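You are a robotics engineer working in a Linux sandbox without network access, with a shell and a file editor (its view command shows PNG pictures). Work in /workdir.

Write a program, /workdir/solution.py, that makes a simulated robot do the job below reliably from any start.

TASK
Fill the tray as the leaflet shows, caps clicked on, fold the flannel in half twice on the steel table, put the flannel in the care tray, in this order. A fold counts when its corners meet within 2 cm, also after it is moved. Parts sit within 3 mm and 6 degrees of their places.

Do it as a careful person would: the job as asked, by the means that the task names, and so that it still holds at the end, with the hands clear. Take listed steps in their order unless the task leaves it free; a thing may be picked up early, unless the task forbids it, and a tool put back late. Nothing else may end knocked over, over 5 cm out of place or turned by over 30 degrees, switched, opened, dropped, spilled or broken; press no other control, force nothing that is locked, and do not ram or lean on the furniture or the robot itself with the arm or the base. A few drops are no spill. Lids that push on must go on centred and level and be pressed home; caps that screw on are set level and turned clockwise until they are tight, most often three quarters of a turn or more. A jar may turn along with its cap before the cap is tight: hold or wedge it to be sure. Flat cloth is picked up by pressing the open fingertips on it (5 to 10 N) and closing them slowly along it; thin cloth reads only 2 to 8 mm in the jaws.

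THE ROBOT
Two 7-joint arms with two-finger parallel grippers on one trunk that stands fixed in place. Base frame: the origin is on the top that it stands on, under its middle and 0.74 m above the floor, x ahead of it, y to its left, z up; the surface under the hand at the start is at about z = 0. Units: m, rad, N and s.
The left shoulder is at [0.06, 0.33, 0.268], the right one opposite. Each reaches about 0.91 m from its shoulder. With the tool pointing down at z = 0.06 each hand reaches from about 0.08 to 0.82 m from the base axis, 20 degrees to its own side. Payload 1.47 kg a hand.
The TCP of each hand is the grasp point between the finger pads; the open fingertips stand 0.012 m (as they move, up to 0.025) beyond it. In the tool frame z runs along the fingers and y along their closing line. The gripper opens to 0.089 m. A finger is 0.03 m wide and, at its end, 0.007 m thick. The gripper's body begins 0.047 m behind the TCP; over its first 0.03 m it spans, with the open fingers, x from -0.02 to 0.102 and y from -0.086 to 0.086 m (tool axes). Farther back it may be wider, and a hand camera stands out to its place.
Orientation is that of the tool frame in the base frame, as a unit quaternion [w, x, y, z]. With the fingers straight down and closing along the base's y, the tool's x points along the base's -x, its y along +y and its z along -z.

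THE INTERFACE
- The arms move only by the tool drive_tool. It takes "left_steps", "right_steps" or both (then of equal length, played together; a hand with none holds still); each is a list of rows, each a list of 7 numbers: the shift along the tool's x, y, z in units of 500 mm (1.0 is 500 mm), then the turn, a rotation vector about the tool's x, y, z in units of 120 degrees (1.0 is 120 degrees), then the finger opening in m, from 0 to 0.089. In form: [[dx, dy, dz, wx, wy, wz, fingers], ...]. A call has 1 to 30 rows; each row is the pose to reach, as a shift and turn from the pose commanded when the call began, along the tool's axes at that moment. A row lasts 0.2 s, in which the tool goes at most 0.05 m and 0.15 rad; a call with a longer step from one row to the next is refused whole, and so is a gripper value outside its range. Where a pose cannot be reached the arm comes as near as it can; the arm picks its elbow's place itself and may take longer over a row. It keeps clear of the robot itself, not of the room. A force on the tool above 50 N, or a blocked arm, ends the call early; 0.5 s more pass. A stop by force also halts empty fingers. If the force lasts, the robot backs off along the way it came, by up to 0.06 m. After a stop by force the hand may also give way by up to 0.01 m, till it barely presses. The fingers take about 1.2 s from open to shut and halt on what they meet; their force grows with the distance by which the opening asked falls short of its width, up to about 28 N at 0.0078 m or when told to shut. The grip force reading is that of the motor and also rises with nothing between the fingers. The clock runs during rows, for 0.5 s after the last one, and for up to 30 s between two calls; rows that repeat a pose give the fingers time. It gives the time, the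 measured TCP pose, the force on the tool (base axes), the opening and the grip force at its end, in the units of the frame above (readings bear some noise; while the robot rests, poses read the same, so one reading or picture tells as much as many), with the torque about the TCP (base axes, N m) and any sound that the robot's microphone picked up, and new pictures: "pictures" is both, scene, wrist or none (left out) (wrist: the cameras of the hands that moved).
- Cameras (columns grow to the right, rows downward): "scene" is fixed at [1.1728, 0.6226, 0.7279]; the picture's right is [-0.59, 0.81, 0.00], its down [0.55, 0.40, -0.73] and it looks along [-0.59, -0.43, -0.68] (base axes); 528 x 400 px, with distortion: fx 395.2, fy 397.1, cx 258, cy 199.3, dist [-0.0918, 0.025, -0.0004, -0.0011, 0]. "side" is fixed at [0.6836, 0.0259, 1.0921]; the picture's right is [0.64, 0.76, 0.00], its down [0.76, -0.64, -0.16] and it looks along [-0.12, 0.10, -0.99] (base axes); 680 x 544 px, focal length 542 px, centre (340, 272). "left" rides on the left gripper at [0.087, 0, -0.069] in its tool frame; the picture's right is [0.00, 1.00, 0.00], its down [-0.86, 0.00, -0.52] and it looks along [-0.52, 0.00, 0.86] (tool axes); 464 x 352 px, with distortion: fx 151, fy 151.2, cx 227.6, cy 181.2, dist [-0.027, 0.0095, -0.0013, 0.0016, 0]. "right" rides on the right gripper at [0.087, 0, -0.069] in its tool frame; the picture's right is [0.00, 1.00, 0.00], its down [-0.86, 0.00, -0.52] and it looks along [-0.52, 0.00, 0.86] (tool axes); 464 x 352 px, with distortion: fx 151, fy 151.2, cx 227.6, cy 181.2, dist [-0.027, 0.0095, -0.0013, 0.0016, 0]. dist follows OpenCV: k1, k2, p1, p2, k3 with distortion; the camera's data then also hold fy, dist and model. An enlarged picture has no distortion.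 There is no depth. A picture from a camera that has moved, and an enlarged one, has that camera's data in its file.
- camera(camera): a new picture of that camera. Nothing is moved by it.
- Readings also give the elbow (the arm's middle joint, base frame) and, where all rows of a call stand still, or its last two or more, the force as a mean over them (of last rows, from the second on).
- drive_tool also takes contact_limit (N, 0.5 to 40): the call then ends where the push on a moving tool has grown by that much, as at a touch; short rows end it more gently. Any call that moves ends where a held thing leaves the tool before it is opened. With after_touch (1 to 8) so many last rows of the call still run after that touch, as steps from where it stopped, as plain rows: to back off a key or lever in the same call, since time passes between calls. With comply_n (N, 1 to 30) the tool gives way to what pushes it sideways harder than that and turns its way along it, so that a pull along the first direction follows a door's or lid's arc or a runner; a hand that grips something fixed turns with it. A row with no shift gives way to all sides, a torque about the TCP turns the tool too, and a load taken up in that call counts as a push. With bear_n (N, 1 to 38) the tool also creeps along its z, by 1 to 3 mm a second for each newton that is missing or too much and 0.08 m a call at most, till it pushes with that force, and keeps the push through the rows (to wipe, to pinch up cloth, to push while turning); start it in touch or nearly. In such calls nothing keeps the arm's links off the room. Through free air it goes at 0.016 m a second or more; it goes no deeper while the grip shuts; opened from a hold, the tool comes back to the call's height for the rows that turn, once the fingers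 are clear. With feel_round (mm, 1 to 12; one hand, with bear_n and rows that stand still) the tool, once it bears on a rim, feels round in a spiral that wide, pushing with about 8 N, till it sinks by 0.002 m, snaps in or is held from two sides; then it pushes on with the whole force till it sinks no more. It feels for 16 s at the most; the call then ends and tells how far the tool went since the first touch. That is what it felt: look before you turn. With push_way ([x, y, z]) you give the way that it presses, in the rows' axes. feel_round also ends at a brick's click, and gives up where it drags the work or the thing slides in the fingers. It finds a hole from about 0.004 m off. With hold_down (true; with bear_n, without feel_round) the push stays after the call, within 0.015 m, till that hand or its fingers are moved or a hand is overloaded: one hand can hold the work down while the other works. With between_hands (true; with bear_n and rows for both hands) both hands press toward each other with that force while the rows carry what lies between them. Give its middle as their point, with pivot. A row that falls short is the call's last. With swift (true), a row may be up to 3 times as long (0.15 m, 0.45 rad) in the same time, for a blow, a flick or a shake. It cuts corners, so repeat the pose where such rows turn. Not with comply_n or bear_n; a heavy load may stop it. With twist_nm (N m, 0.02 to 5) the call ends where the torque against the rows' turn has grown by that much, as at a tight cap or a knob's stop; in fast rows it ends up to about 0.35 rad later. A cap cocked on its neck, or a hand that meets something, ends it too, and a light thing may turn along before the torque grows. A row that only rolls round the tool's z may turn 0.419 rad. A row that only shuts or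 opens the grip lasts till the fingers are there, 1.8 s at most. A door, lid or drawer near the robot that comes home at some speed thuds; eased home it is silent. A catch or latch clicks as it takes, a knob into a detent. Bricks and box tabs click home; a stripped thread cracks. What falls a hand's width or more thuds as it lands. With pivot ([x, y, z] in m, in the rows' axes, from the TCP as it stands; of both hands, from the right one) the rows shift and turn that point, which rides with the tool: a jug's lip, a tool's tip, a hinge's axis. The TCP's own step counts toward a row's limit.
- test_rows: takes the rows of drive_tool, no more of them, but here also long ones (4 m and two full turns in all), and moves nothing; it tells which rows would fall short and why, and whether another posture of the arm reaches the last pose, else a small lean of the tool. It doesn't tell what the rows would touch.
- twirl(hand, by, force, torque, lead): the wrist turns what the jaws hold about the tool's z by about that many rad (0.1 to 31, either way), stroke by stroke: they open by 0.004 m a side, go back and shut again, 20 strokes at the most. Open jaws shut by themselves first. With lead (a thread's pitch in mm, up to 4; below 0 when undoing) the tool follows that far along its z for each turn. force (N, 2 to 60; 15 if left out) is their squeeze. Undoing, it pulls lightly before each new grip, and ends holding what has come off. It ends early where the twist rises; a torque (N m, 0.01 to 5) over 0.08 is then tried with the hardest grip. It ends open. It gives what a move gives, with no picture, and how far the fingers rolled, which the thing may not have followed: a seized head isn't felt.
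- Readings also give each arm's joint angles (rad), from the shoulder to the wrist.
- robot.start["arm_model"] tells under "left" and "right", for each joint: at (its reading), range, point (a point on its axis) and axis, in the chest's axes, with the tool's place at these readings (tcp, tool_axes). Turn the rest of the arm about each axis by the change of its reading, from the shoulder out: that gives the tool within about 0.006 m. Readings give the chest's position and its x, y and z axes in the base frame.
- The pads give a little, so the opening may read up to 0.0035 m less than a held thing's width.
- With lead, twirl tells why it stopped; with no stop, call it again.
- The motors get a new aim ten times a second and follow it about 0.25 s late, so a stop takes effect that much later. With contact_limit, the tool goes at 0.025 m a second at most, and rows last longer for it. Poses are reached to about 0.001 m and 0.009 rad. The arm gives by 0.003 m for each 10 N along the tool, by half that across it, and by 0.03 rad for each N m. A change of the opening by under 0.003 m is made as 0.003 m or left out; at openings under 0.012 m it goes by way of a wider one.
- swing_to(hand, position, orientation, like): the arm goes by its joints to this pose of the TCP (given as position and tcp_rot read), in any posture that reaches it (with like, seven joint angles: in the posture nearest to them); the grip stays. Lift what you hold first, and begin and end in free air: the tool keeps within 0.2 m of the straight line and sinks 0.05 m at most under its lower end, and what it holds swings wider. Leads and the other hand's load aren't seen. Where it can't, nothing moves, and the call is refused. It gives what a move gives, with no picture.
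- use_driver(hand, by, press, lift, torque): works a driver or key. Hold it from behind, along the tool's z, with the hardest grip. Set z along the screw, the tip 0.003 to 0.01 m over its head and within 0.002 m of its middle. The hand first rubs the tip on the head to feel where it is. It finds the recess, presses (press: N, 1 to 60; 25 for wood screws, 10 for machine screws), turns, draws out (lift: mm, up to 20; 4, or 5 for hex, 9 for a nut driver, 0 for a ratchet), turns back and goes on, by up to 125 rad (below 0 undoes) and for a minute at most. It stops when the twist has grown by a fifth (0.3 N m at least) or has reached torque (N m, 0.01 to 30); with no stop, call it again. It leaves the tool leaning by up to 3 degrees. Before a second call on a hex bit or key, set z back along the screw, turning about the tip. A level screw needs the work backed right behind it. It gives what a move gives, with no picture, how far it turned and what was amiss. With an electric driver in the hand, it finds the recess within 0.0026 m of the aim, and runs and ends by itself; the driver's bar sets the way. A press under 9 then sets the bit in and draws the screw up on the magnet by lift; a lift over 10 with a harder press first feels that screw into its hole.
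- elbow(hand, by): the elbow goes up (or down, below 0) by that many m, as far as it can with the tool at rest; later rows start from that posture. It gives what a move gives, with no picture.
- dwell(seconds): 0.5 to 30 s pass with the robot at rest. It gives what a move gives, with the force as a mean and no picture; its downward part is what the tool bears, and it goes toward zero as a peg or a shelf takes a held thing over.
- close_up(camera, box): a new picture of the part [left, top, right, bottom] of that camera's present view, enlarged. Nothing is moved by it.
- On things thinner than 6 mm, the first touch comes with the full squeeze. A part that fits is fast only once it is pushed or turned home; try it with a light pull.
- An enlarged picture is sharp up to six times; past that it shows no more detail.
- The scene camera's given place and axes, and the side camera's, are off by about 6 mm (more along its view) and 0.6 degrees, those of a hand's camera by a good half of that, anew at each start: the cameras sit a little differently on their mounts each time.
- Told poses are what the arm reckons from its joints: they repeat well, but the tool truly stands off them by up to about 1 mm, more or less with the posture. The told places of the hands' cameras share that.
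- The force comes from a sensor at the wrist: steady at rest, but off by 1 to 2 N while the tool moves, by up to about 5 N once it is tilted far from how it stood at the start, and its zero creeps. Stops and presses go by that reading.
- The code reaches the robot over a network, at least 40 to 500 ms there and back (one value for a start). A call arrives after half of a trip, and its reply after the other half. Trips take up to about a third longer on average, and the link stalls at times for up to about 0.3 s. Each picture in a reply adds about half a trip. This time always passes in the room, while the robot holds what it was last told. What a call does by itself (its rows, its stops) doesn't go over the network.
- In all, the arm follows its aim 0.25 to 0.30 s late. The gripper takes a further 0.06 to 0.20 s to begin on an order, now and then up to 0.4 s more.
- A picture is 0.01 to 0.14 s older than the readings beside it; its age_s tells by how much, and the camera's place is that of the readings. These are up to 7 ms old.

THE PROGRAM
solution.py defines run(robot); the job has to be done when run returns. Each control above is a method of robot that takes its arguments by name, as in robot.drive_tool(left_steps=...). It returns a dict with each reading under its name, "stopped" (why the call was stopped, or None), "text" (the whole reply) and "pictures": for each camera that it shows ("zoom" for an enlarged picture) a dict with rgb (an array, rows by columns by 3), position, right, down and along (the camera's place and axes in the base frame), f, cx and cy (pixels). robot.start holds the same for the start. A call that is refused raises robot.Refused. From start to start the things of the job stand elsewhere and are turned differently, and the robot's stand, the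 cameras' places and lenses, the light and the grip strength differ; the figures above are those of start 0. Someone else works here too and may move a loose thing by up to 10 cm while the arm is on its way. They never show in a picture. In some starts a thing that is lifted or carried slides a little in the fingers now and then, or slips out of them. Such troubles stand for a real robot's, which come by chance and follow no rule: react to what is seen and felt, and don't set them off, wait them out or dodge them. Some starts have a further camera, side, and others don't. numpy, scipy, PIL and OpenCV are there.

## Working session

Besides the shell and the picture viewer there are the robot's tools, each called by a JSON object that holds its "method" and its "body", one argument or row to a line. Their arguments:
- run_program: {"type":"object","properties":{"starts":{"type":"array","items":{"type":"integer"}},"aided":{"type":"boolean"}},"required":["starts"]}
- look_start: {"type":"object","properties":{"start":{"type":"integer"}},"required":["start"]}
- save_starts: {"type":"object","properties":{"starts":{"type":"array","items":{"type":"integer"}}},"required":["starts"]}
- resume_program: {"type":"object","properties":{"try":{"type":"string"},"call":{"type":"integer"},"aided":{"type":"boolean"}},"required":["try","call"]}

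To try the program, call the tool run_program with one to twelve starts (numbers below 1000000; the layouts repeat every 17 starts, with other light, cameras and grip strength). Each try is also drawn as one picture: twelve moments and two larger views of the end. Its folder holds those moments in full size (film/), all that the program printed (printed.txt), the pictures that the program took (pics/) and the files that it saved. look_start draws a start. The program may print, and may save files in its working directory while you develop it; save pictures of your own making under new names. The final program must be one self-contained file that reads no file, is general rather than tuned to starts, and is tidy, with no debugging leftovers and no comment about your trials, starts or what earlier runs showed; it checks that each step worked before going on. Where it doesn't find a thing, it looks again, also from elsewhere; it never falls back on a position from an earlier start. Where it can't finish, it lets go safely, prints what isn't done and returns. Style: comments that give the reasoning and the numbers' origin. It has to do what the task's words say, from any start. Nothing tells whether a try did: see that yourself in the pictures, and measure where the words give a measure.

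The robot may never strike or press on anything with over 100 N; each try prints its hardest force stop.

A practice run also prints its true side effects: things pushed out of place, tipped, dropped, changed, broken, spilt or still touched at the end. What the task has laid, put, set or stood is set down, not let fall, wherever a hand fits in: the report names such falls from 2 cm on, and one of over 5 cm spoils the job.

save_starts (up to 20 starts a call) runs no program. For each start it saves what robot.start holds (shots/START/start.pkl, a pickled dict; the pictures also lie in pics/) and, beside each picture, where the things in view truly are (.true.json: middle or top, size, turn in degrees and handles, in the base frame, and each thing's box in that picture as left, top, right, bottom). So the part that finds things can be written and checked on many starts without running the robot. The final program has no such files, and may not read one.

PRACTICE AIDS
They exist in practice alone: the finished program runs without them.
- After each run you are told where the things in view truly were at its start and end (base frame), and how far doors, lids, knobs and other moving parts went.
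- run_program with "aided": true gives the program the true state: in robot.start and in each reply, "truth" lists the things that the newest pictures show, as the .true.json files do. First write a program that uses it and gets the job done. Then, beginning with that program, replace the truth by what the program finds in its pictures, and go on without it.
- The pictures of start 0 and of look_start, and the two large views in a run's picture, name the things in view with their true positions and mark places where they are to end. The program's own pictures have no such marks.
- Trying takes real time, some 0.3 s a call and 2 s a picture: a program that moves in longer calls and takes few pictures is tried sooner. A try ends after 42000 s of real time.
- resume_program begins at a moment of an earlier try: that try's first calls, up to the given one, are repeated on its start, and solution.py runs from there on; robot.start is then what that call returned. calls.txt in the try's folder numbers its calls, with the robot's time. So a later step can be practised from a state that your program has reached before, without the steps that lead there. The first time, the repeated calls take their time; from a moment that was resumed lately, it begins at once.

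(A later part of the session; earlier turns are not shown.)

```bash
cd /workdir; wc -l w/src/*; ls runs | tail -30
```

```text
  133 w/src/a_head.py
  142 w/src/b_arms.py
  209 w/src/c_view.py
  197 w/src/d_things.py
  135 w/src/d_tscene.py
   88 w/src/e_pilot.py
  160 w/src/e_scout.py
  367 w/src/f_tray.py
   86 w/src/g_shape.py
  297 w/src/h_flannel.py
   19 w/src/z_run.py
 1833 total
011_start213
011_start214
011_start215
011_start217
011_start219
011_start220
013_start342
013_start347
013_start352
013_start355
013_start359
013_start364
013_start369
013_start372
013_start376
013_start381
013_start386
013_start389
015_start352
015_start369
015_start386
015_start403
015_start420
015_start437
015_start454
015_start471
015_start488
015_start505
015_start522
015_start539
```

```bash
cd /workdir; for s in 352 369 386 403 420 437 454 471 488 505 522 539; do echo "== $s"; grep -h "VAR\|RES\|MOVE \|no room\|SHORT" runs/015_start$s/log.txt | cut -c1-220; done
```

```text
== 352
[7 12] VAR 0 (0, 0.021, 0.05) (0, 0.06, 0)
[42 92] RES f1_open [[1, -8, 17], [-2, 4, 13]] base [332, 318, 3] [37, 323, 6] max  0.5 0.023
[45 95] RES f1_wiped [[1, -8, 17], [-2, 4, 13]] base [332, 318, 3] [37, 323, 6] max  0.5 0.023
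[53 105] RES f1_patted [[0, -6, 14], [-3, 3, 11]] base [333, 319, 3] [37, 323, 6] max  0.5 0.02
[64 129] RES f2_open [[-2, 5, 9], [-5, -11, 12], [-32, -4, 22]] base [347, 321, 3]  max 32 0.29 0.041
[67 132] RES f2_wiped [[-2, 5, 9], [-5, -11, 12], [-32, -4, 22]] base [347, 321, 3]  max 32 0.29 0.041
[74 142] RES f2_patted [[-2, 5, 9], [-6, -11, 13], [-33, -3, 18]] base [350, 321, 3]  max 33 0.29 0.04
[78 150] MOVE S1 [160, 148, 158, 151]
[90 171] RES t_S1_open [[11, -1, 8], [17, -20, 12], [-5, -9, 20]] base [325, 335, 3]  max 26 0.27 0.035
[93 174] RES t_S1_wiped [[11, -1, 8], [17, -20, 12], [-5, -9, 20]] base [325, 335, 3]  max 26 0.27 0.035
[97 178] MOVE L1 [155, 154, 159, 151]
[97 178] no room
[101 182] MOVE E1 [155, 154, 159, 151]
[113 202] RES t_E1_open [[21, -6, 1], [16, -25, 12], [-8, -14, 19]] base [328, 342, 3]  max 31 0.3 0.04
[116 205] RES t_E1_wiped [[21, -6, 1], [16, -25, 12], [-8, -14, 19]] base [328, 342, 3]  max 31 0.3 0.04
[120 209] MOVE S0 [158, 165, 167, 151]
[132 230] RES t_S0_open [[11, -5, 5], [7, -24, 13], [-28, -9, 18]] base [348, 344, 3]  max 38 0.28 0.041
[135 232] RES t_S0_wiped [[11, -5, 5], [7, -24, 13], [-28, -9, 18]] base [348, 344, 3]  max 38 0.29 0.041
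[139 237] MOVE L0 [157, 157, 162, 150]
[151 279] RES t_L0_open [[8, -3, 5], [13, -33, 13], [-26, -25, 21]] base [338, 386, 3]  max 41 0.29 0.031
[154 282] RES t_L0_wiped [[8, -3, 5], [13, -33, 13], [-26, -25, 21]] base [338, 386, 3]  max 41 0.29 0.031
== 369
[7 12] VAR 1 (1, 0.04, 0.05) (1, 0.06, 0.006)
[40 94] RES f1_open [[4, 1, 13], [4, -5, 13]] base [42, 18, 3] [334, 17, 3] max  0.5 0.02
[43 97] RES f1_wiped [[4, 1, 13], [4, -5, 13]] base [42, 18, 3] [334, 17, 3] max  0.5 0.02
[51 108] RES f1_patted [[5, 1, 11], [4, -4, 10]] base [41, 17, 3] [334, 16, 3] max  0.5 0.016
[62 132] RES f2_open [[3, -3, 7], [-13, -4, 14], [-26, -1, 20]] base [18, 20, 3]  max 29 0.28 0.033
[65 135] RES f2_wiped [[3, -3, 7], [-13, -4, 14], [-26, -1, 20]] base [18, 20, 3]  max 29 0.28 0.033
[72 146] RES f2_patted [[3, -3, 7], [-13, -4, 14], [-27, 0, 21]] base [18, 19, 3]  max 30 0.28 0.033
[76 152] MOVE L1 [152, 150, 156, 146]
[88 176] RES t_L1_open [[4, -8, 10], [-8, -23, 15], [-23, -22, 21]] base [24, -1, 3]  max 32 0.28 0.033
[91 179] RES t_L1_wiped [[4, -8, 10], [-8, -23, 15], [-23, -22, 21]] base [24, -1, 3]  max 32 0.28 0.033
[95 186] MOVE S1 [150, 149, 164, 149]
[108 214] RES t_S1_open [[8, 7, 7], [-13, -6, 14], [-30, -2, 20]] base [16, 11, 3]  max 40 0.28 0.036
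[111 217] RES t_S1_wiped [[8, 7, 7], [-13, -6, 14], [-30, -2, 20]] base [16, 11, 3]  max 40 0.28 0.036
[115 226] MOVE H1 [159, 149, 156, 153]
[115 226] no room
[119 230] MOVE E1 [160, 149, 156, 153]
[131 252] RES t_E1_open [[15, -2, 30], [-6, -13, 21], [-24, -8, 21]] base [21, 3, 4]  max 39 0.29 0.039
[134 255] RES t_E1_wiped [[22, -1, 0], [-3, -13, 15], [-24, -8, 22]] base [21, 3, 3]  max 47 0.3 0.038
[138 261] MOVE S0 [173, 152, 162, 148]
[138 261] no room
== 386
[7 12] VAR 2 (1, 0.021, 0.05) (1, 0.06, 0.008)
[43 90] RES f1_open [[8, -11, 14], [1, -11, 19]] base [42, 15, 3] [334, 16, 3] max  0.53 0.022
[46 94] RES f1_wiped [[8, -11, 14], [1, -11, 19]] base [42, 15, 3] [334, 16, 3] max  0.53 0.022
[54 105] RES f1_patted [[8, -9, 11], [2, -9, 14]] base [41, 14, 3] [335, 16, 3] max  0.53 0.017
[65 130] RES f2_open [[2, -8, 10], [1, -20, 13], [-13, -4, 18]] base [27, 13, 3]  max 21 0.27 0.044
[68 133] RES f2_wiped [[2, -8, 10], [1, -20, 13], [-13, -4, 18]] base [27, 13, 3]  max 21 0.27 0.044
[75 144] RES f2_patted [[1, -8, 9], [0, -21, 13], [-13, -4, 17]] base [25, 11, 3]  max 21 0.27 0.043
[79 150] MOVE E1 [147, 153, 154, 151]
[91 173] RES t_E1_open [[4, -6, 9], [-1, -16, 14], [-16, 4, 18]] base [25, 14, 3]  max 24 0.26 0.042
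[94 176] RES t_E1_wiped [[4, -6, 9], [-1, -16, 14], [-16, 4, 18]] base [25, 14, 3]  max 24 0.26 0.042
[98 182] MOVE S0 [152, 153, 153, 147]
[110 205] RES t_S0_open [[69, -1, 2], [77, -19, 6], [54, 11, 14]] base [94, 9, 3]  max 79 0.24 0.043
[113 207] RES t_S0_wiped [[69, -1, 2], [77, -19, 6], [54, 11, 14]] base [94, 9, 3]  max 79 0.24 0.044
== 403
[7 13] VAR 3 (1, 0.04, 0.05) (1, 0.06, 0)
[42 117] RES f1_open [[4, -5, 15], [5, -5, 14]] base [45, 12, 3] [332, 28, 3] max  0.51 0.022
[45 120] RES f1_wiped [[4, -5, 15], [5, -5, 14]] base [45, 12, 3] [332, 28, 3] max  0.51 0.022
[53 132] RES f1_patted [[4, -4, 12], [4, -3, 10]] base [43, 11, 3] [333, 28, 3] max  0.51 0.021
[64 157] RES f2_open [[5, -2, 9], [1, -20, 12], [-17, -13, 23]] base [28, 4, 3]  max 24 0.28 0.033
[67 161] RES f2_wiped [[5, -2, 9], [1, -20, 12], [-17, -13, 23]] base [28, 4, 3]  max 24 0.28 0.033
[74 173] RES f2_patted [[4, -3, 9], [1, -21, 13], [-16, -13, 21]] base [27, 3, 3]  max 23 0.28 0.033
[78 180] MOVE S0 [152, 154, 159, 161]
[90 204] RES t_S0_open [[16, -2, 4], [11, -19, 13], [-10, -10, 20]] base [36, -5, 3]  max 27 0.28 0.034
[93 207] RES t_S0_wiped [[16, -2, 4], [11, -19, 13], [-10, -10, 20]] base [36, -5, 3]  max 27 0.28 0.033
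[97 212] MOVE L0 [157, 153, 160, 164]
[109 306] RES t_L0_open [[13, 12, 10], [10, 16, 38], [-25, 19, 106]] base [36, -16, -51]  max 39 0.26 0.055
[112 309] RES t_L0_wiped [[13, 12, 9], [9, 18, 38], [-16, 29, 40]] base [36, -13, -52]  max 34 0.26 0.031
== 420
[7 12] VAR 4 (0, 0.04, 0.05) (0, 0.06, 0.006)
[40 93] RES f1_open [[11, 17, 18], [4, 3, 13]] base [314, 326, 3] [18, 311, 4] max  0.52 0.022
[43 96] RES f1_wiped [[11, 17, 18], [4, 3, 13]] base [314, 326, 3] [18, 311, 4] max  0.52 0.022
[51 108] RES f1_patted [[11, 16, 17], [4, 4, 9]] base [315, 326, 3] [18, 311, 4] max  0.52 0.021
[57 126]    SHORT [] ["right hand out of reach, approached as far as the arm can: row 12 (row 12: the arm would meet the robot's body; short by 0.0 m and 0.017 rad)"]
== 437
[7 12] VAR 5 (1, 0.021, 0.05) (1, 0.06, 0.008)
[43 94] RES f1_open [[4, -7, 18], [4, -4, 16]] base [47, 7, 3] [333, 26, 3] max  0.51 0.021
[46 98] RES f1_wiped [[4, -7, 18], [4, -4, 16]] base [47, 7, 3] [333, 26, 3] max  0.51 0.021
[54 109] RES f1_patted [[6, -4, 13], [4, -4, 12]] base [46, 7, 3] [336, 26, 3] max  0.52 0.017
[65 132] RES f2_open [[4, -3, 6], [-6, -7, 13], [-23, 0, 22]] base [29, 7, 3]  max 27 0.28 0.037
[68 135] RES f2_wiped [[4, -3, 6], [-6, -7, 13], [-23, 0, 22]] base [29, 7, 3]  max 27 0.28 0.037
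[75 146] RES f2_patted [[4, -2, 6], [-6, -6, 13], [-23, 1, 21]] base [28, 6, 3]  max 26 0.28 0.035
[79 153] MOVE S1 [154, 154, 154, 151]
[79 153] no room
[83 157] MOVE H1 [154, 154, 154, 150]
[83 157] no room
[87 161] MOVE L1 [154, 154, 154, 151]
[99 186] RES t_L1_open [[3, -6, 9], [-5, -15, 15], [-24, -8, 23]] base [30, -4, 2]  max 27 0.27 0.034
[102 189] RES t_L1_wiped [[3, -6, 9], [-5, -15, 15], [-24, -8, 23]] base [30, -4, 2]  max 27 0.27 0.034
[106 196] MOVE S0 [150, 156, 162, 152]
[106 196] no room
[110 201] MOVE E1 [150, 156, 162, 153]
[111 204]    SHORT [] ['left hand out of reach, approached as far as the arm can: row 9 (row 9: the arm would meet the other arm; short by 0.004 m and 0.0 rad)']
== 454
[7 13] VAR 6 (1, 0.04, 0.05) (1, 0.05, 0)
[42 94] RES f1_open [[1, -3, 10], [4, -4, 13]] base [45, 21, 3] [334, 22, 4] max  0.53 0.021
[45 97] RES f1_wiped [[1, -3, 10], [4, -4, 13]] base [45, 21, 3] [334, 22, 4] max  0.53 0.021
[53 109] RES f1_patted [[1, -3, 9], [5, -2, 9]] base [45, 21, 3] [334, 21, 4] max  0.52 0.017
[64 133] RES f2_open [[5, -2, 6], [-1, -8, 12], [-21, 1, 19]] base [29, 24, 3]  max 26 0.27 0.035
[67 136] RES f2_wiped [[5, -2, 6], [-1, -8, 12], [-21, 1, 19]] base [29, 24, 3]  max 26 0.27 0.035
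[74 148] RES f2_patted [[4, -4, 6], [-1, -10, 12], [-21, -1, 19]] base [27, 21, 3]  max 26 0.28 0.034
[78 156] MOVE L1 [156, 154, 152, 150]
[90 180] RES t_L1_open [[1, -7, 5], [-4, -13, 12], [-28, -9, 19]] base [28, 10, 4]  max 29 0.27 0.033
[93 183] RES t_L1_wiped [[1, -7, 5], [-4, -13, 12], [-28, -9, 19]] base [28, 10, 4]  max 29 0.27 0.033
[97 191] MOVE E1 [150, 155, 161, 152]
[109 215] RES t_E1_open [[-2, -5, 8], [-9, -15, 16], [-34, -10, 22]] base [26, 9, 3]  max 35 0.27 0.034
[112 218] RES t_E1_wiped [[-2, -5, 8], [-9, -15, 16], [-34, -10, 22]] base [26, 9, 3]  max 35 0.27 0.034
[116 224] MOVE S0 [155, 151, 164, 147]
[128 248] RES t_S0_open [[6, 13, 4], [-3, -3, 14], [-30, 6, 19]] base [29, 16, 4]  max 36 0.27 0.038
[131 251] RES t_S0_wiped [[6, 13, 4], [-3, -3, 14], [-30, 6, 19]] base [29, 16, 4]  max 36 0.27 0.038
[135 258] MOVE S1 [154, 152, 160, 154]
[135 258] no room
[139 263] MOVE L0 [155, 153, 160, 153]
[151 296] RES t_L0_open [[40, 3, 62], [30, -11, 54], [6, -13, 56]] base [83, -29, -22]  max 40 0.29 0.04
[154 299] RES t_L0_wiped [[24, 13, 3], [29, -5, 38], [3, -11, 47]] base [84, -29, -23]  max 32 0.29 0.04
== 471
[7 12] VAR 7 (1, 0.021, 0.05) (1, 0.05, 0.006)
[41 86] RES f1_open [[5, -9, 15], [2, -2, 20]] base [42, 13, 3] [330, 27, 3] max  0.51 0.023
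[44 89] RES f1_wiped [[5, -9, 15], [2, -2, 20]] base [42, 13, 3] [330, 27, 3] max  0.51 0.023
[52 100] RES f1_patted [[8, -8, 12], [2, -1, 14]] base [42, 12, 3] [332, 27, 3] max  0.51 0.018
[63 124] RES f2_open [[1, 0, 7], [4, -13, 12], [-13, -7, 20]] base [30, 10, 3]  max 18 0.26 0.036
[66 128] RES f2_wiped [[1, 0, 7], [4, -13, 12], [-13, -7, 20]] base [30, 10, 3]  max 18 0.26 0.036
[73 139] RES f2_patted [[1, 0, 7], [5, -12, 13], [-11, -6, 19]] base [30, 8, 3]  max 17 0.26 0.036
[77 145] MOVE E1 [152, 155, 148, 149]
[89 168] RES t_E1_open [[1, -5, 7], [-1, -18, 14], [-22, -8, 18]] base [23, 4, 3]  max 23 0.27 0.043
[92 170] RES t_E1_wiped [[1, -5, 7], [-1, -18, 14], [-22, -8, 18]] base [23, 4, 3]  max 23 0.27 0.043
[96 176] MOVE S1 [153, 152, 156, 153]
[108 199] RES t_S1_open [[16, -3, 2], [15, -19, 11], [-1, -4, 16]] base [38, 7, 3]  max 24 0.27 0.042
[111 202] RES t_S1_wiped [[16, -3, 2], [15, -19, 11], [-1, -4, 16]] base [38, 7, 3]  max 24 0.27 0.042
[115 207] MOVE L0 [162, 153, 148, 152]
[127 240] RES t_L0_open [[16, 1, 5], [16, -13, 24], [-5, -6, 30]] base [45, -27, -11]  max 22 0.28 0.041
[130 243] RES t_L0_wiped [[16, 1, 5], [16, -13, 24], [-5, -6, 30]] base [45, -27, -11]  max 22 0.28 0.041
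[133 249]    SHORT ['look'] ['left hand out of reach, approached as far as the arm can: row 4 (row 4: the arm is stretched; short by 0.033 m and 0.0 rad)']
== 488
[7 13] VAR 8 (0, 0.021, 0.05) (0, 0.05, 0.008)
[43 81] RES f1_open [[6, -10, 20], [3, 0, 14]] base [324, 323, 3] [28, 323, 6] max  0.53 0.026
[46 84] RES f1_wiped [[6, -10, 20], [3, 0, 14]] base [324, 323, 3] [28, 323, 6] max  0.53 0.026
[54 95] RES f1_patted [[5, -6, 16], [2, 1, 12]] base [325, 323, 3] [28, 322, 6] max  0.53 0.022
== 505
[8 15] VAR 9 (1, 0.04, 0.05) (1, 0.05, 0)
[59 144] RES f1_open [[1, -6, 13], [-1, -8, 11]] base [28, 12, 5] [317, 8, 3] max  0.49 0.02
[62 148] RES f1_wiped [[1, -6, 13], [-1, -8, 11]] base [28, 12, 5] [317, 8, 3] max  0.49 0.02
[70 162] RES f1_patted [[2, -5, 10], [-1, -6, 8]] base [28, 12, 5] [318, 7, 3] max  0.5 0.02
[81 187] RES f2_open [[-1, -6, 7], [-8, -12, 12], [-25, -11, 29]] base [8, 12, 5]  max 27 0.27 0.043
[84 190] RES f2_wiped [[-1, -6, 7], [-8, -12, 12], [-25, -11, 29]] base [8, 12, 5]  max 27 0.27 0.043
[91 203] RES f2_patted [[-1, -6, 6], [-8, -12, 11], [-21, -7, 23]] base [7, 12, 5]  max 22 0.27 0.042
[95 210] MOVE H1 [151, 153, 159, 151]
[95 210] no room
[99 216] MOVE S1 [151, 154, 159, 149]
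[111 240] RES t_S1_open [[6, -12, 6], [3, -20, 11], [-10, -10, 23]] base [17, 6, 5]  max 20 0.27 0.042
[114 243] RES t_S1_wiped [[6, -12, 6], [3, -20, 11], [-10, -10, 23]] base [17, 6, 5]  max 20 0.27 0.042
[118 251] MOVE L1 [153, 152, 152, 156]
[130 278] RES t_L1_open [[18, -22, 8], [13, -31, 14], [-7, -21, 32]] base [28, -3, 3]  max 34 0.28 0.035
[133 281] RES t_L1_wiped [[18, -22, 8], [13, -31, 14], [-7, -21, 32]] base [28, -3, 3]  max 34 0.28 0.035
[137 289] MOVE E1 [151, 152, 157, 171]
[149 313] RES t_E1_open [[16, -29, -3], [12, -42, 9], [-8, -29, 22]] base [25, -8, 8]  max 43 0.29 0.033
[152 317] RES t_E1_wiped [[16, -29, -3], [12, -42, 9], [-8, -29, 22]] base [25, -8, 8]  max 43 0.29 0.033
== 522
[7 12] VAR 10 (1, 0.021, 0.05) (1, 0.05, 0.006)
[41 91] RES f1_open [[6, -10, 12], [4, -4, 12]] base [47, 2, 9] [331, 24, 5] max  0.51 0.021
[44 94] RES f1_wiped [[6, -10, 12], [4, -4, 12]] base [47, 2, 9] [331, 24, 5] max  0.51 0.021
[52 107] RES f1_patted [[6, -10, 10], [4, -3, 8]] base [46, 1, 8] [332, 24, 5] max  0.51 0.017
[63 133] RES f2_open [[4, -2, 5], [-6, -11, 9], [-19, -1, 13]] base [18, -1, 8]  max 23 0.27 0.038
[66 137] RES f2_wiped [[4, -2, 5], [-6, -11, 9], [-19, -1, 13]] base [18, -1, 8]  max 23 0.27 0.038
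[73 149] RES f2_patted [[4, -2, 5], [-6, -11, 10], [-18, 0, 14]] base [17, -1, 6]  max 22 0.27 0.038
[77 157] MOVE S1 [152, 157, 152, 149]
[77 157] no room
[81 162] MOVE S1 [152, 156, 152, 149]
[81 162] no room
[85 167] MOVE S1 [152, 156, 152, 149]
[85 167] no room
[89 172] MOVE L1 [152, 156, 152, 149]
[101 199] RES t_L1_open [[0, -4, 10], [-4, -24, 14], [-23, -14, 20]] base [16, -14, 1]  max 27 0.28 0.032
[104 202] RES t_L1_wiped [[0, -4, 10], [-4, -24, 14], [-23, -14, 20]] base [16, -14, 1]  max 27 0.28 0.032
[108 210] MOVE L1 [148, 156, 161, 159]
[120 237] RES t_L1_open [[-2, -5, 13], [0, -34, 17], [-20, -23, 21]] base [18, -20, -2]  max 34 0.29 0.03
[123 241] RES t_L1_wiped [[-2, -5, 13], [0, -34, 17], [-20, -23, 21]] base [18, -20, -2]  max 34 0.29 0.03
== 539
[7 12] VAR 11 (1, 0.04, 0.05) (1, 0.05, 0.008)
[42 88] RES f1_open [[1, 0, 11], [4, -6, 14]] base [42, 15, 3] [330, 21, 3] max  0.5 0.021
[45 91] RES f1_wiped [[1, 0, 11], [4, -6, 14]] base [42, 15, 3] [330, 21, 3] max  0.5 0.021
[53 104] RES f1_patted [[3, 0, 11], [3, -4, 10]] base [40, 14, 3] [332, 19, 3] max  0.5 0.017
[64 128] RES f2_open [[4, -4, 8], [-12, -9, 15], [-31, -6, 23]] base [16, 14, 3]  max 35 0.28 0.036
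[67 131] RES f2_wiped [[4, -4, 8], [-12, -9, 15], [-31, -6, 23]] base [16, 14, 3]  max 35 0.28 0.036
[74 142] RES f2_patted [[4, -4, 7], [-12, -9, 14], [-30, -5, 21]] base [16, 12, 3]  max 34 0.29 0.035
[78 149] MOVE L1 [157, 151, 163, 146]
[90 173] RES t_L1_open [[-4, -4, 10], [-14, -21, 14], [-31, -21, 21]] base [16, -5, 2]  max 38 0.29 0.037
[93 176] RES t_L1_wiped [[-4, -4, 10], [-14, -21, 14], [-31, -21, 21]] base [16, -5, 2]  max 38 0.29 0.037
[97 184] MOVE L1 [156, 156, 165, 141]
[109 209] RES t_L1_open [[-6, -4, 14], [-9, -29, 18], [-27, -31, 25]] base [19, -13, -3]  max 41 0.28 0.037
[112 212] RES t_L1_wiped [[-6, -4, 14], [-9, -29, 18], [-27, -31, 25]] base [19, -13, -3]  max 41 0.28 0.037
[116 220] MOVE L1 [149, 158, 170, 140]
[128 245] RES t_L1_open [[-7, -3, 14], [-5, -33, 22], [-23, -36, 28]] base [21, -18, -6]  max 43 0.29 0.037
[131 248] RES t_L1_wiped [[-7, -3, 14], [-5, -33, 22], [-23, -36, 28]] base [21, -18, -6]  max 43 0.29 0.037
[135 257] MOVE S1 [150, 160, 170, 139]
[135 257] no room
[139 262] MOVE S1 [149, 161, 170, 139]
[139 262] no room
```

```bash
cd /workdir; cat w/x0.py w/x2.py
```

```text
# flannel-only experiment base (aided)
def xsetup(robot):
    arms,scene=Arms(robot),Scene(); eyes,pilot=Eyes(arms),Pilot(arms,scene); scout=Scout(arms,eyes,scene,pilot); ST['arms']=arms
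    T=TRUTH; y=rad(T['steel table']['yaw']); scene.table=Frame(across(way(y))*(np.array(T['steel table']['top'][:2])@across(way(y))-.375),y)
    scene.tray=Tray(np.array(T['care tray']['centre'][:2]),rad(T['care tray']['yaw'])); L=T['leaflet']; y=rad(L['yaw'])
    scene.leaflet=Leaflet(np.array(L['centre'][:2])-.0965*across(way(y)),y)
    scene.loose={str(p):replace(p,base=at_height(T[tname(p)]['centre'],0)) for p in PARTS if tname(p) in T}
    arms.move({"left": [[KEEP, KEEP, SURVEY_Z + 0.02, KEEP, KEEP, KEEP, WIDE]],"right": [[KEEP, KEEP, ASIDE["right"][2], KEEP, KEEP, KEEP, KEEP]]})
    arms.move({"right": [ASIDE["right"]]})
    scene.find_cloth(scout.survey(STATIONS[0][1:2])[:1])
    f=Folder(arms,eyes,scene,pilot,scout); f.xy=np.array(T['flannel']['centre'][:2]); return f
def xkey(robot): f=robot.start['pictures']['scene']['f']+1e3*robot.start['left_position'][0]; return list(XK).index(min(XK,key=lambda s:abs(XK[s]-f)))
def C(): return np.array(TRUTH['flannel']['own_corners'])
def xflat(f):
    for _ in range(4):
        try: f.spread(f.look(0))
        except Trouble as t: log('trouble',t); f.let_go(HANDS)
        shot(f,'spread',[*f.site().xy,0],.25)
        if TRUTH['flannel']['lies_open']>=.97:
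            c=f.scene.table.to_own(C())[:,:2]; c-=c.mean(0); ST['order']=np.argmax(c@SQUARE.T,0); return
    raise Trouble('not spread')
def K(): return C()[ST['order']]
def rel(f,tag,folds,at,r=.15):
    shot(f,tag,[*at[:2],0],r); k=f.scene.table.to_own(K())
    d=np.array([k[0]-k[3],k[1]-k[2]] if folds==1 else [k[1]-k[2],k[0]-k[2],k[3]-k[2]])*([-1,-1,1] if ST.get('back') else 1)
    log('RES',tag,mm(d),'base',mm(k[2]),mm(k[3]) if folds==1 else '','max',mm(cdist(k[:,:2],k[:,:2]).max()) if folds==2 else '',TRUTH['flannel']['lies_open'],TRUTH['flannel']['top_z'])
def tipz(h,w): return h+tip_length(w)
def release(f,ends,h,tag,folds,wide=WIDE,wipe=.035):
    "ends: hand -> (xy, ahead)"
    a=f.arms; a.fingers(list(ends),.016)
    a.move({k:[level(xy+ah*(w-.016)/2,tipz(h,w),KEEP,w) for w in np.r_[np.linspace(.016,wide,8)[1:],wide]] for k,(xy,ah) in ends.items()})
    at=np.mean([xy for xy,_ in ends.values()],0); rel(f,tag+'_open',folds,at,.2 if folds==1 else .15)
    if wipe: a.move({k:[level(xy+ah*((wide-.016)/2+wipe),tipz(h,wide),KEEP,wide)] for k,(xy,ah) in ends.items()},.01)
    a.move({k:[[KEEP,KEEP,.1,*[KEEP]*4]] for k in ends},.025); rel(f,tag+'_wiped',folds,at,.2 if folds==1 else .15)
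Folder.site=lambda s:Frame(s.scene.table.to_base([.19,SITE_Y]),s.scene.table.yaw)
@dataclass
class Scoop:
    spot: np.ndarray
    inward: np.ndarray
    yaw: float
    opening: float
    thick: float=0.
    most: float=rad(22)
    pin: float=1.
    def at(s,w,z):
        sign=np.sign(across(way(s.yaw))@s.inward); roll=sign*min(np.arcsin(min(s.thick/(w+.007),1)),s.most); A=tool_axes(s.yaw,0,roll)
        return np.r_[at_height(s.spot-(1-s.pin)*s.inward*(s.opening-w)/2,z)-tip_length(w)*A[:,2]+sign*w/2*A[:,1],s.yaw,0,roll,w]
    def end(s): return s.spot-(1-s.pin)*s.inward*s.opening/2
def xtake(f,ps,paths,force):
    a=f.arms
    for h,p in ps.items(): f.pilot.travel(h,p.at(p.opening,.12),HOVER_Z,[p.at(p.opening,.01),*paths[h]])
    a.move({h:[p.at(p.opening,.05)] for h,p in ps.items()})
    a.move({h:[p.at(p.opening,p.thick+.006)] for h,p in ps.items()},step=.005,contact_limit=5)
    a.move({h:[np.full(7,KEEP)]*5 for h,p in ps.items()},bear_n=force)
    off={h:(a.pose(h)-p.at(p.opening,0))*[0,0,1,0,0,0,0] for h,p in ps.items()}; log('  tipz',mm([o[2] for o in off.values()]),[a.now[h+'_torque'] for h in ps])
    a.move({h:[p.at(w,0)+off[h] for w in np.r_[np.arange(p.opening,0,-.004)[1:],0,0]] for h,p in ps.items()},bear_n=force)
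    log('  took',[(a.width(h),mm((a.pose(h)-p.at(0,0))[2]),a.now[h+'_force'][2]) for h,p in ps.items()])
def pat(f,pts,h,tag,folds):
    a=f.arms; a.fingers(list(pts),0)
    for k,(c,inw) in pts.items(): a.move({k:[level(c+.04*inw,.1,KEEP)]})
    a.move({k:[level(c+.04*inw,tipz(h+.008,0),KEEP),level(c+.014*inw,tipz(h+.002,0),KEEP)] for k,(c,inw) in pts.items()},.015)
    a.move({k:[level(c+.014*inw,tipz(.002,0),KEEP)] for k,(c,inw) in pts.items()},.003,contact_limit=8)
    a.move({k:[np.full(7,KEEP)]*5 for k in pts})
    a.move({k:[[KEEP,KEEP,.1,*[KEEP]*4]] for k in pts},.025); rel(f,tag+'_patted',folds,np.mean([c for c,_ in pts.values()],0),.2 if folds==1 else .15)
def xfold(f,ps,goals,apex,h,wh,force,tag,folds):
    arc=((.15,.03),(.42,apex),(.58,apex),(.88,h+.025),(1,h))
    paths={k:[level(p.spot+s*(goals[k]-p.spot),tipz(z,0),p.yaw) for s,z in arc] for k,p in ps.items()}
    xtake(f,ps,paths,force)
    f.arms.move(paths,.025); log('  widths',[f.arms.width(k) for k in paths])
    if folds==2: shot(f,tag+'_over',[*list(goals.values())[0],0],.13)
    release(f,{k:(goals[k],p.inward) for k,p in ps.items()},wh,tag,folds,wide=.075,wipe=.03)
def sil(c):
    c=c[:,:2]; return c+.005*(unit(c-np.roll(c,1,0))+unit(c-np.roll(c,-1,0)))*.7
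def xfold1(f,back,inset,w):
    if back: ST['order']=np.roll(ST['order'],2)
    corners=sil(K()); ps,goals,pts={},{},{}; g=w-.004
    for hand,order in zip(HANDS[::-1 if back else 1],([1,2,0,3],[0,3,1,2])):
        start,end,os_,oe=corners[order]; ahead,inward=unit(end-start),unit(os_-start); xy=start+inset*inward+g*ahead
        ps[hand]=Scoop(xy,ahead,nearest_turn(heading(inward),azimuth(hand,xy)),w); goals[hand]=end+inset*unit(oe-end)-(g-.001)*ahead
        pts[hand]=(end,unit(inward-ahead))
    xfold(f,ps,goals,.85*(.15-g)+.005,.016,.017,7,'f1',1); pat(f,pts,.012,'f1',1); f.xy=corners.mean(0)+.075*ahead
def xfold2(f,back,w,thick):
    k=K()[:,:2]; a,b=(k[0]+k[3])/2,(k[1]+k[2])/2; ahead=unit(b-a); v=across(ahead); hand='left' if back else 'right'; f.pilot.travel('right' if back else 'left',ASIDE['right' if back else 'left'],HOVER_Z); g=w-.005
    start,end=a-.004*ahead-.065*v,b+.004*ahead-.065*v
    p=Scoop(start+g*ahead,ahead,nearest_turn(heading(-across(ahead)),azimuth(hand,start),np.pi),w,thick)
    xfold(f,{hand:p},{hand:end-(g+.002)*ahead},.8*(.15-g)+.012,.027,.031,9,'f2',2); f.xy=end-.075*ahead
    pat(f,{hand:(b+.004*(ahead+v),-unit(ahead+v))},.024,'f2',2)
def xmove(f,name,edge,along,w,e,force,thick,pin):
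    a=f.arms; sh=f.look(2); c=np.roll(sh.corners(f.scene.table.yaw),2*ST['back'],0); tag='t_'+name; log('MOVE',name,mm(sh.sides(f.scene.table.yaw)))
    i,j={'long':(2,3),'end':(2,1),'spine':(3,0),'hem':(1,0)}[edge]; d=unit(c[j]-c[i]); inw=across(d)*np.sign(across(d)@(c.mean(0)-c[i]))
    g=w+e; xy=c[i]+along*d+g*inw; l=.15-g
    for flip in(0,np.pi):
        yaw=nearest_turn(heading(d)+flip,azimuth('left',xy)); p=Scoop(xy,inw,yaw,w,thick,pin=pin); o=p.end()
        path=[level(o+b*inw,tipz(z,0),yaw) for b,z in((.025,.05),(l*.7,l+.05),(l+.05,l+.05),(l+.03,l*.9),(.05,.045),(0,.028))]
        if f.is_clear({'left':[p.at(w,.03),*path]}): break
    else: log('no room'); return
    xtake(f,{'left':p},{'left':path},force); shot(f,tag+'_taken',[*c.mean(0),0],.13)
    a.move({'left':path[:3]},.025); log('  width',a.width('left')); shot(f,tag+'_hang',a.position('left')-[0,0,.07],.14)
    a.move({'left':path[3:]},.02)
    release(f,{'left':(o,-inw)},.031,tag,2,wide=.06,wipe=.02)
MOVES=dict(S0=('spine',.06,.055,-.004,10,0,1),S1=('spine',.06,.055,-.004,10,.011,1),L0=('long',.035,.06,-.015,12,0,0),L1=('long',.04,.05,-.005,10,.011,1),E1=('end',.04,.055,-.005,10,.011,1),H1=('hem',.05,.055,-.004,10,.011,1))
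PLAN=['S1 L1 E1 S0 L0','L1 S1 H1 E1 S0','E1 S0 L1 L0 S1','S0 L0 S1 H1 L1','L0 E1 S1 L1 S0','S1 H1 L1 S0 E1','L1 E1 S0 S1 L0','E1 S1 L0 L1 H1','S0 L1 E1 S1 H1','H1 S1 L1 E1 S0','S1 S1 S1 L1 L1','L1 L1 L1 S1 S1']
def _run(robot):
    i=xkey(robot); f=xsetup(robot); ST['back']=back=int(i%4>0); f1=(back,[.021,.04][(i+i//4)%2],.05); f2=(back,[.06,.05][i//6],[0,.006,.008][i%3]); log('VAR',i,f1,f2)
    try:
        xflat(f); xfold1(f,*f1); xfold2(f,*f2)
        for m in PLAN[i].split():
            k=K()[:,:2]
            if cdist(k,k).max()>.05 or f.arms.now['t']>290: break
            xmove(f,m,*MOVES[m])
    except Trouble as t: print('trouble',t)
```

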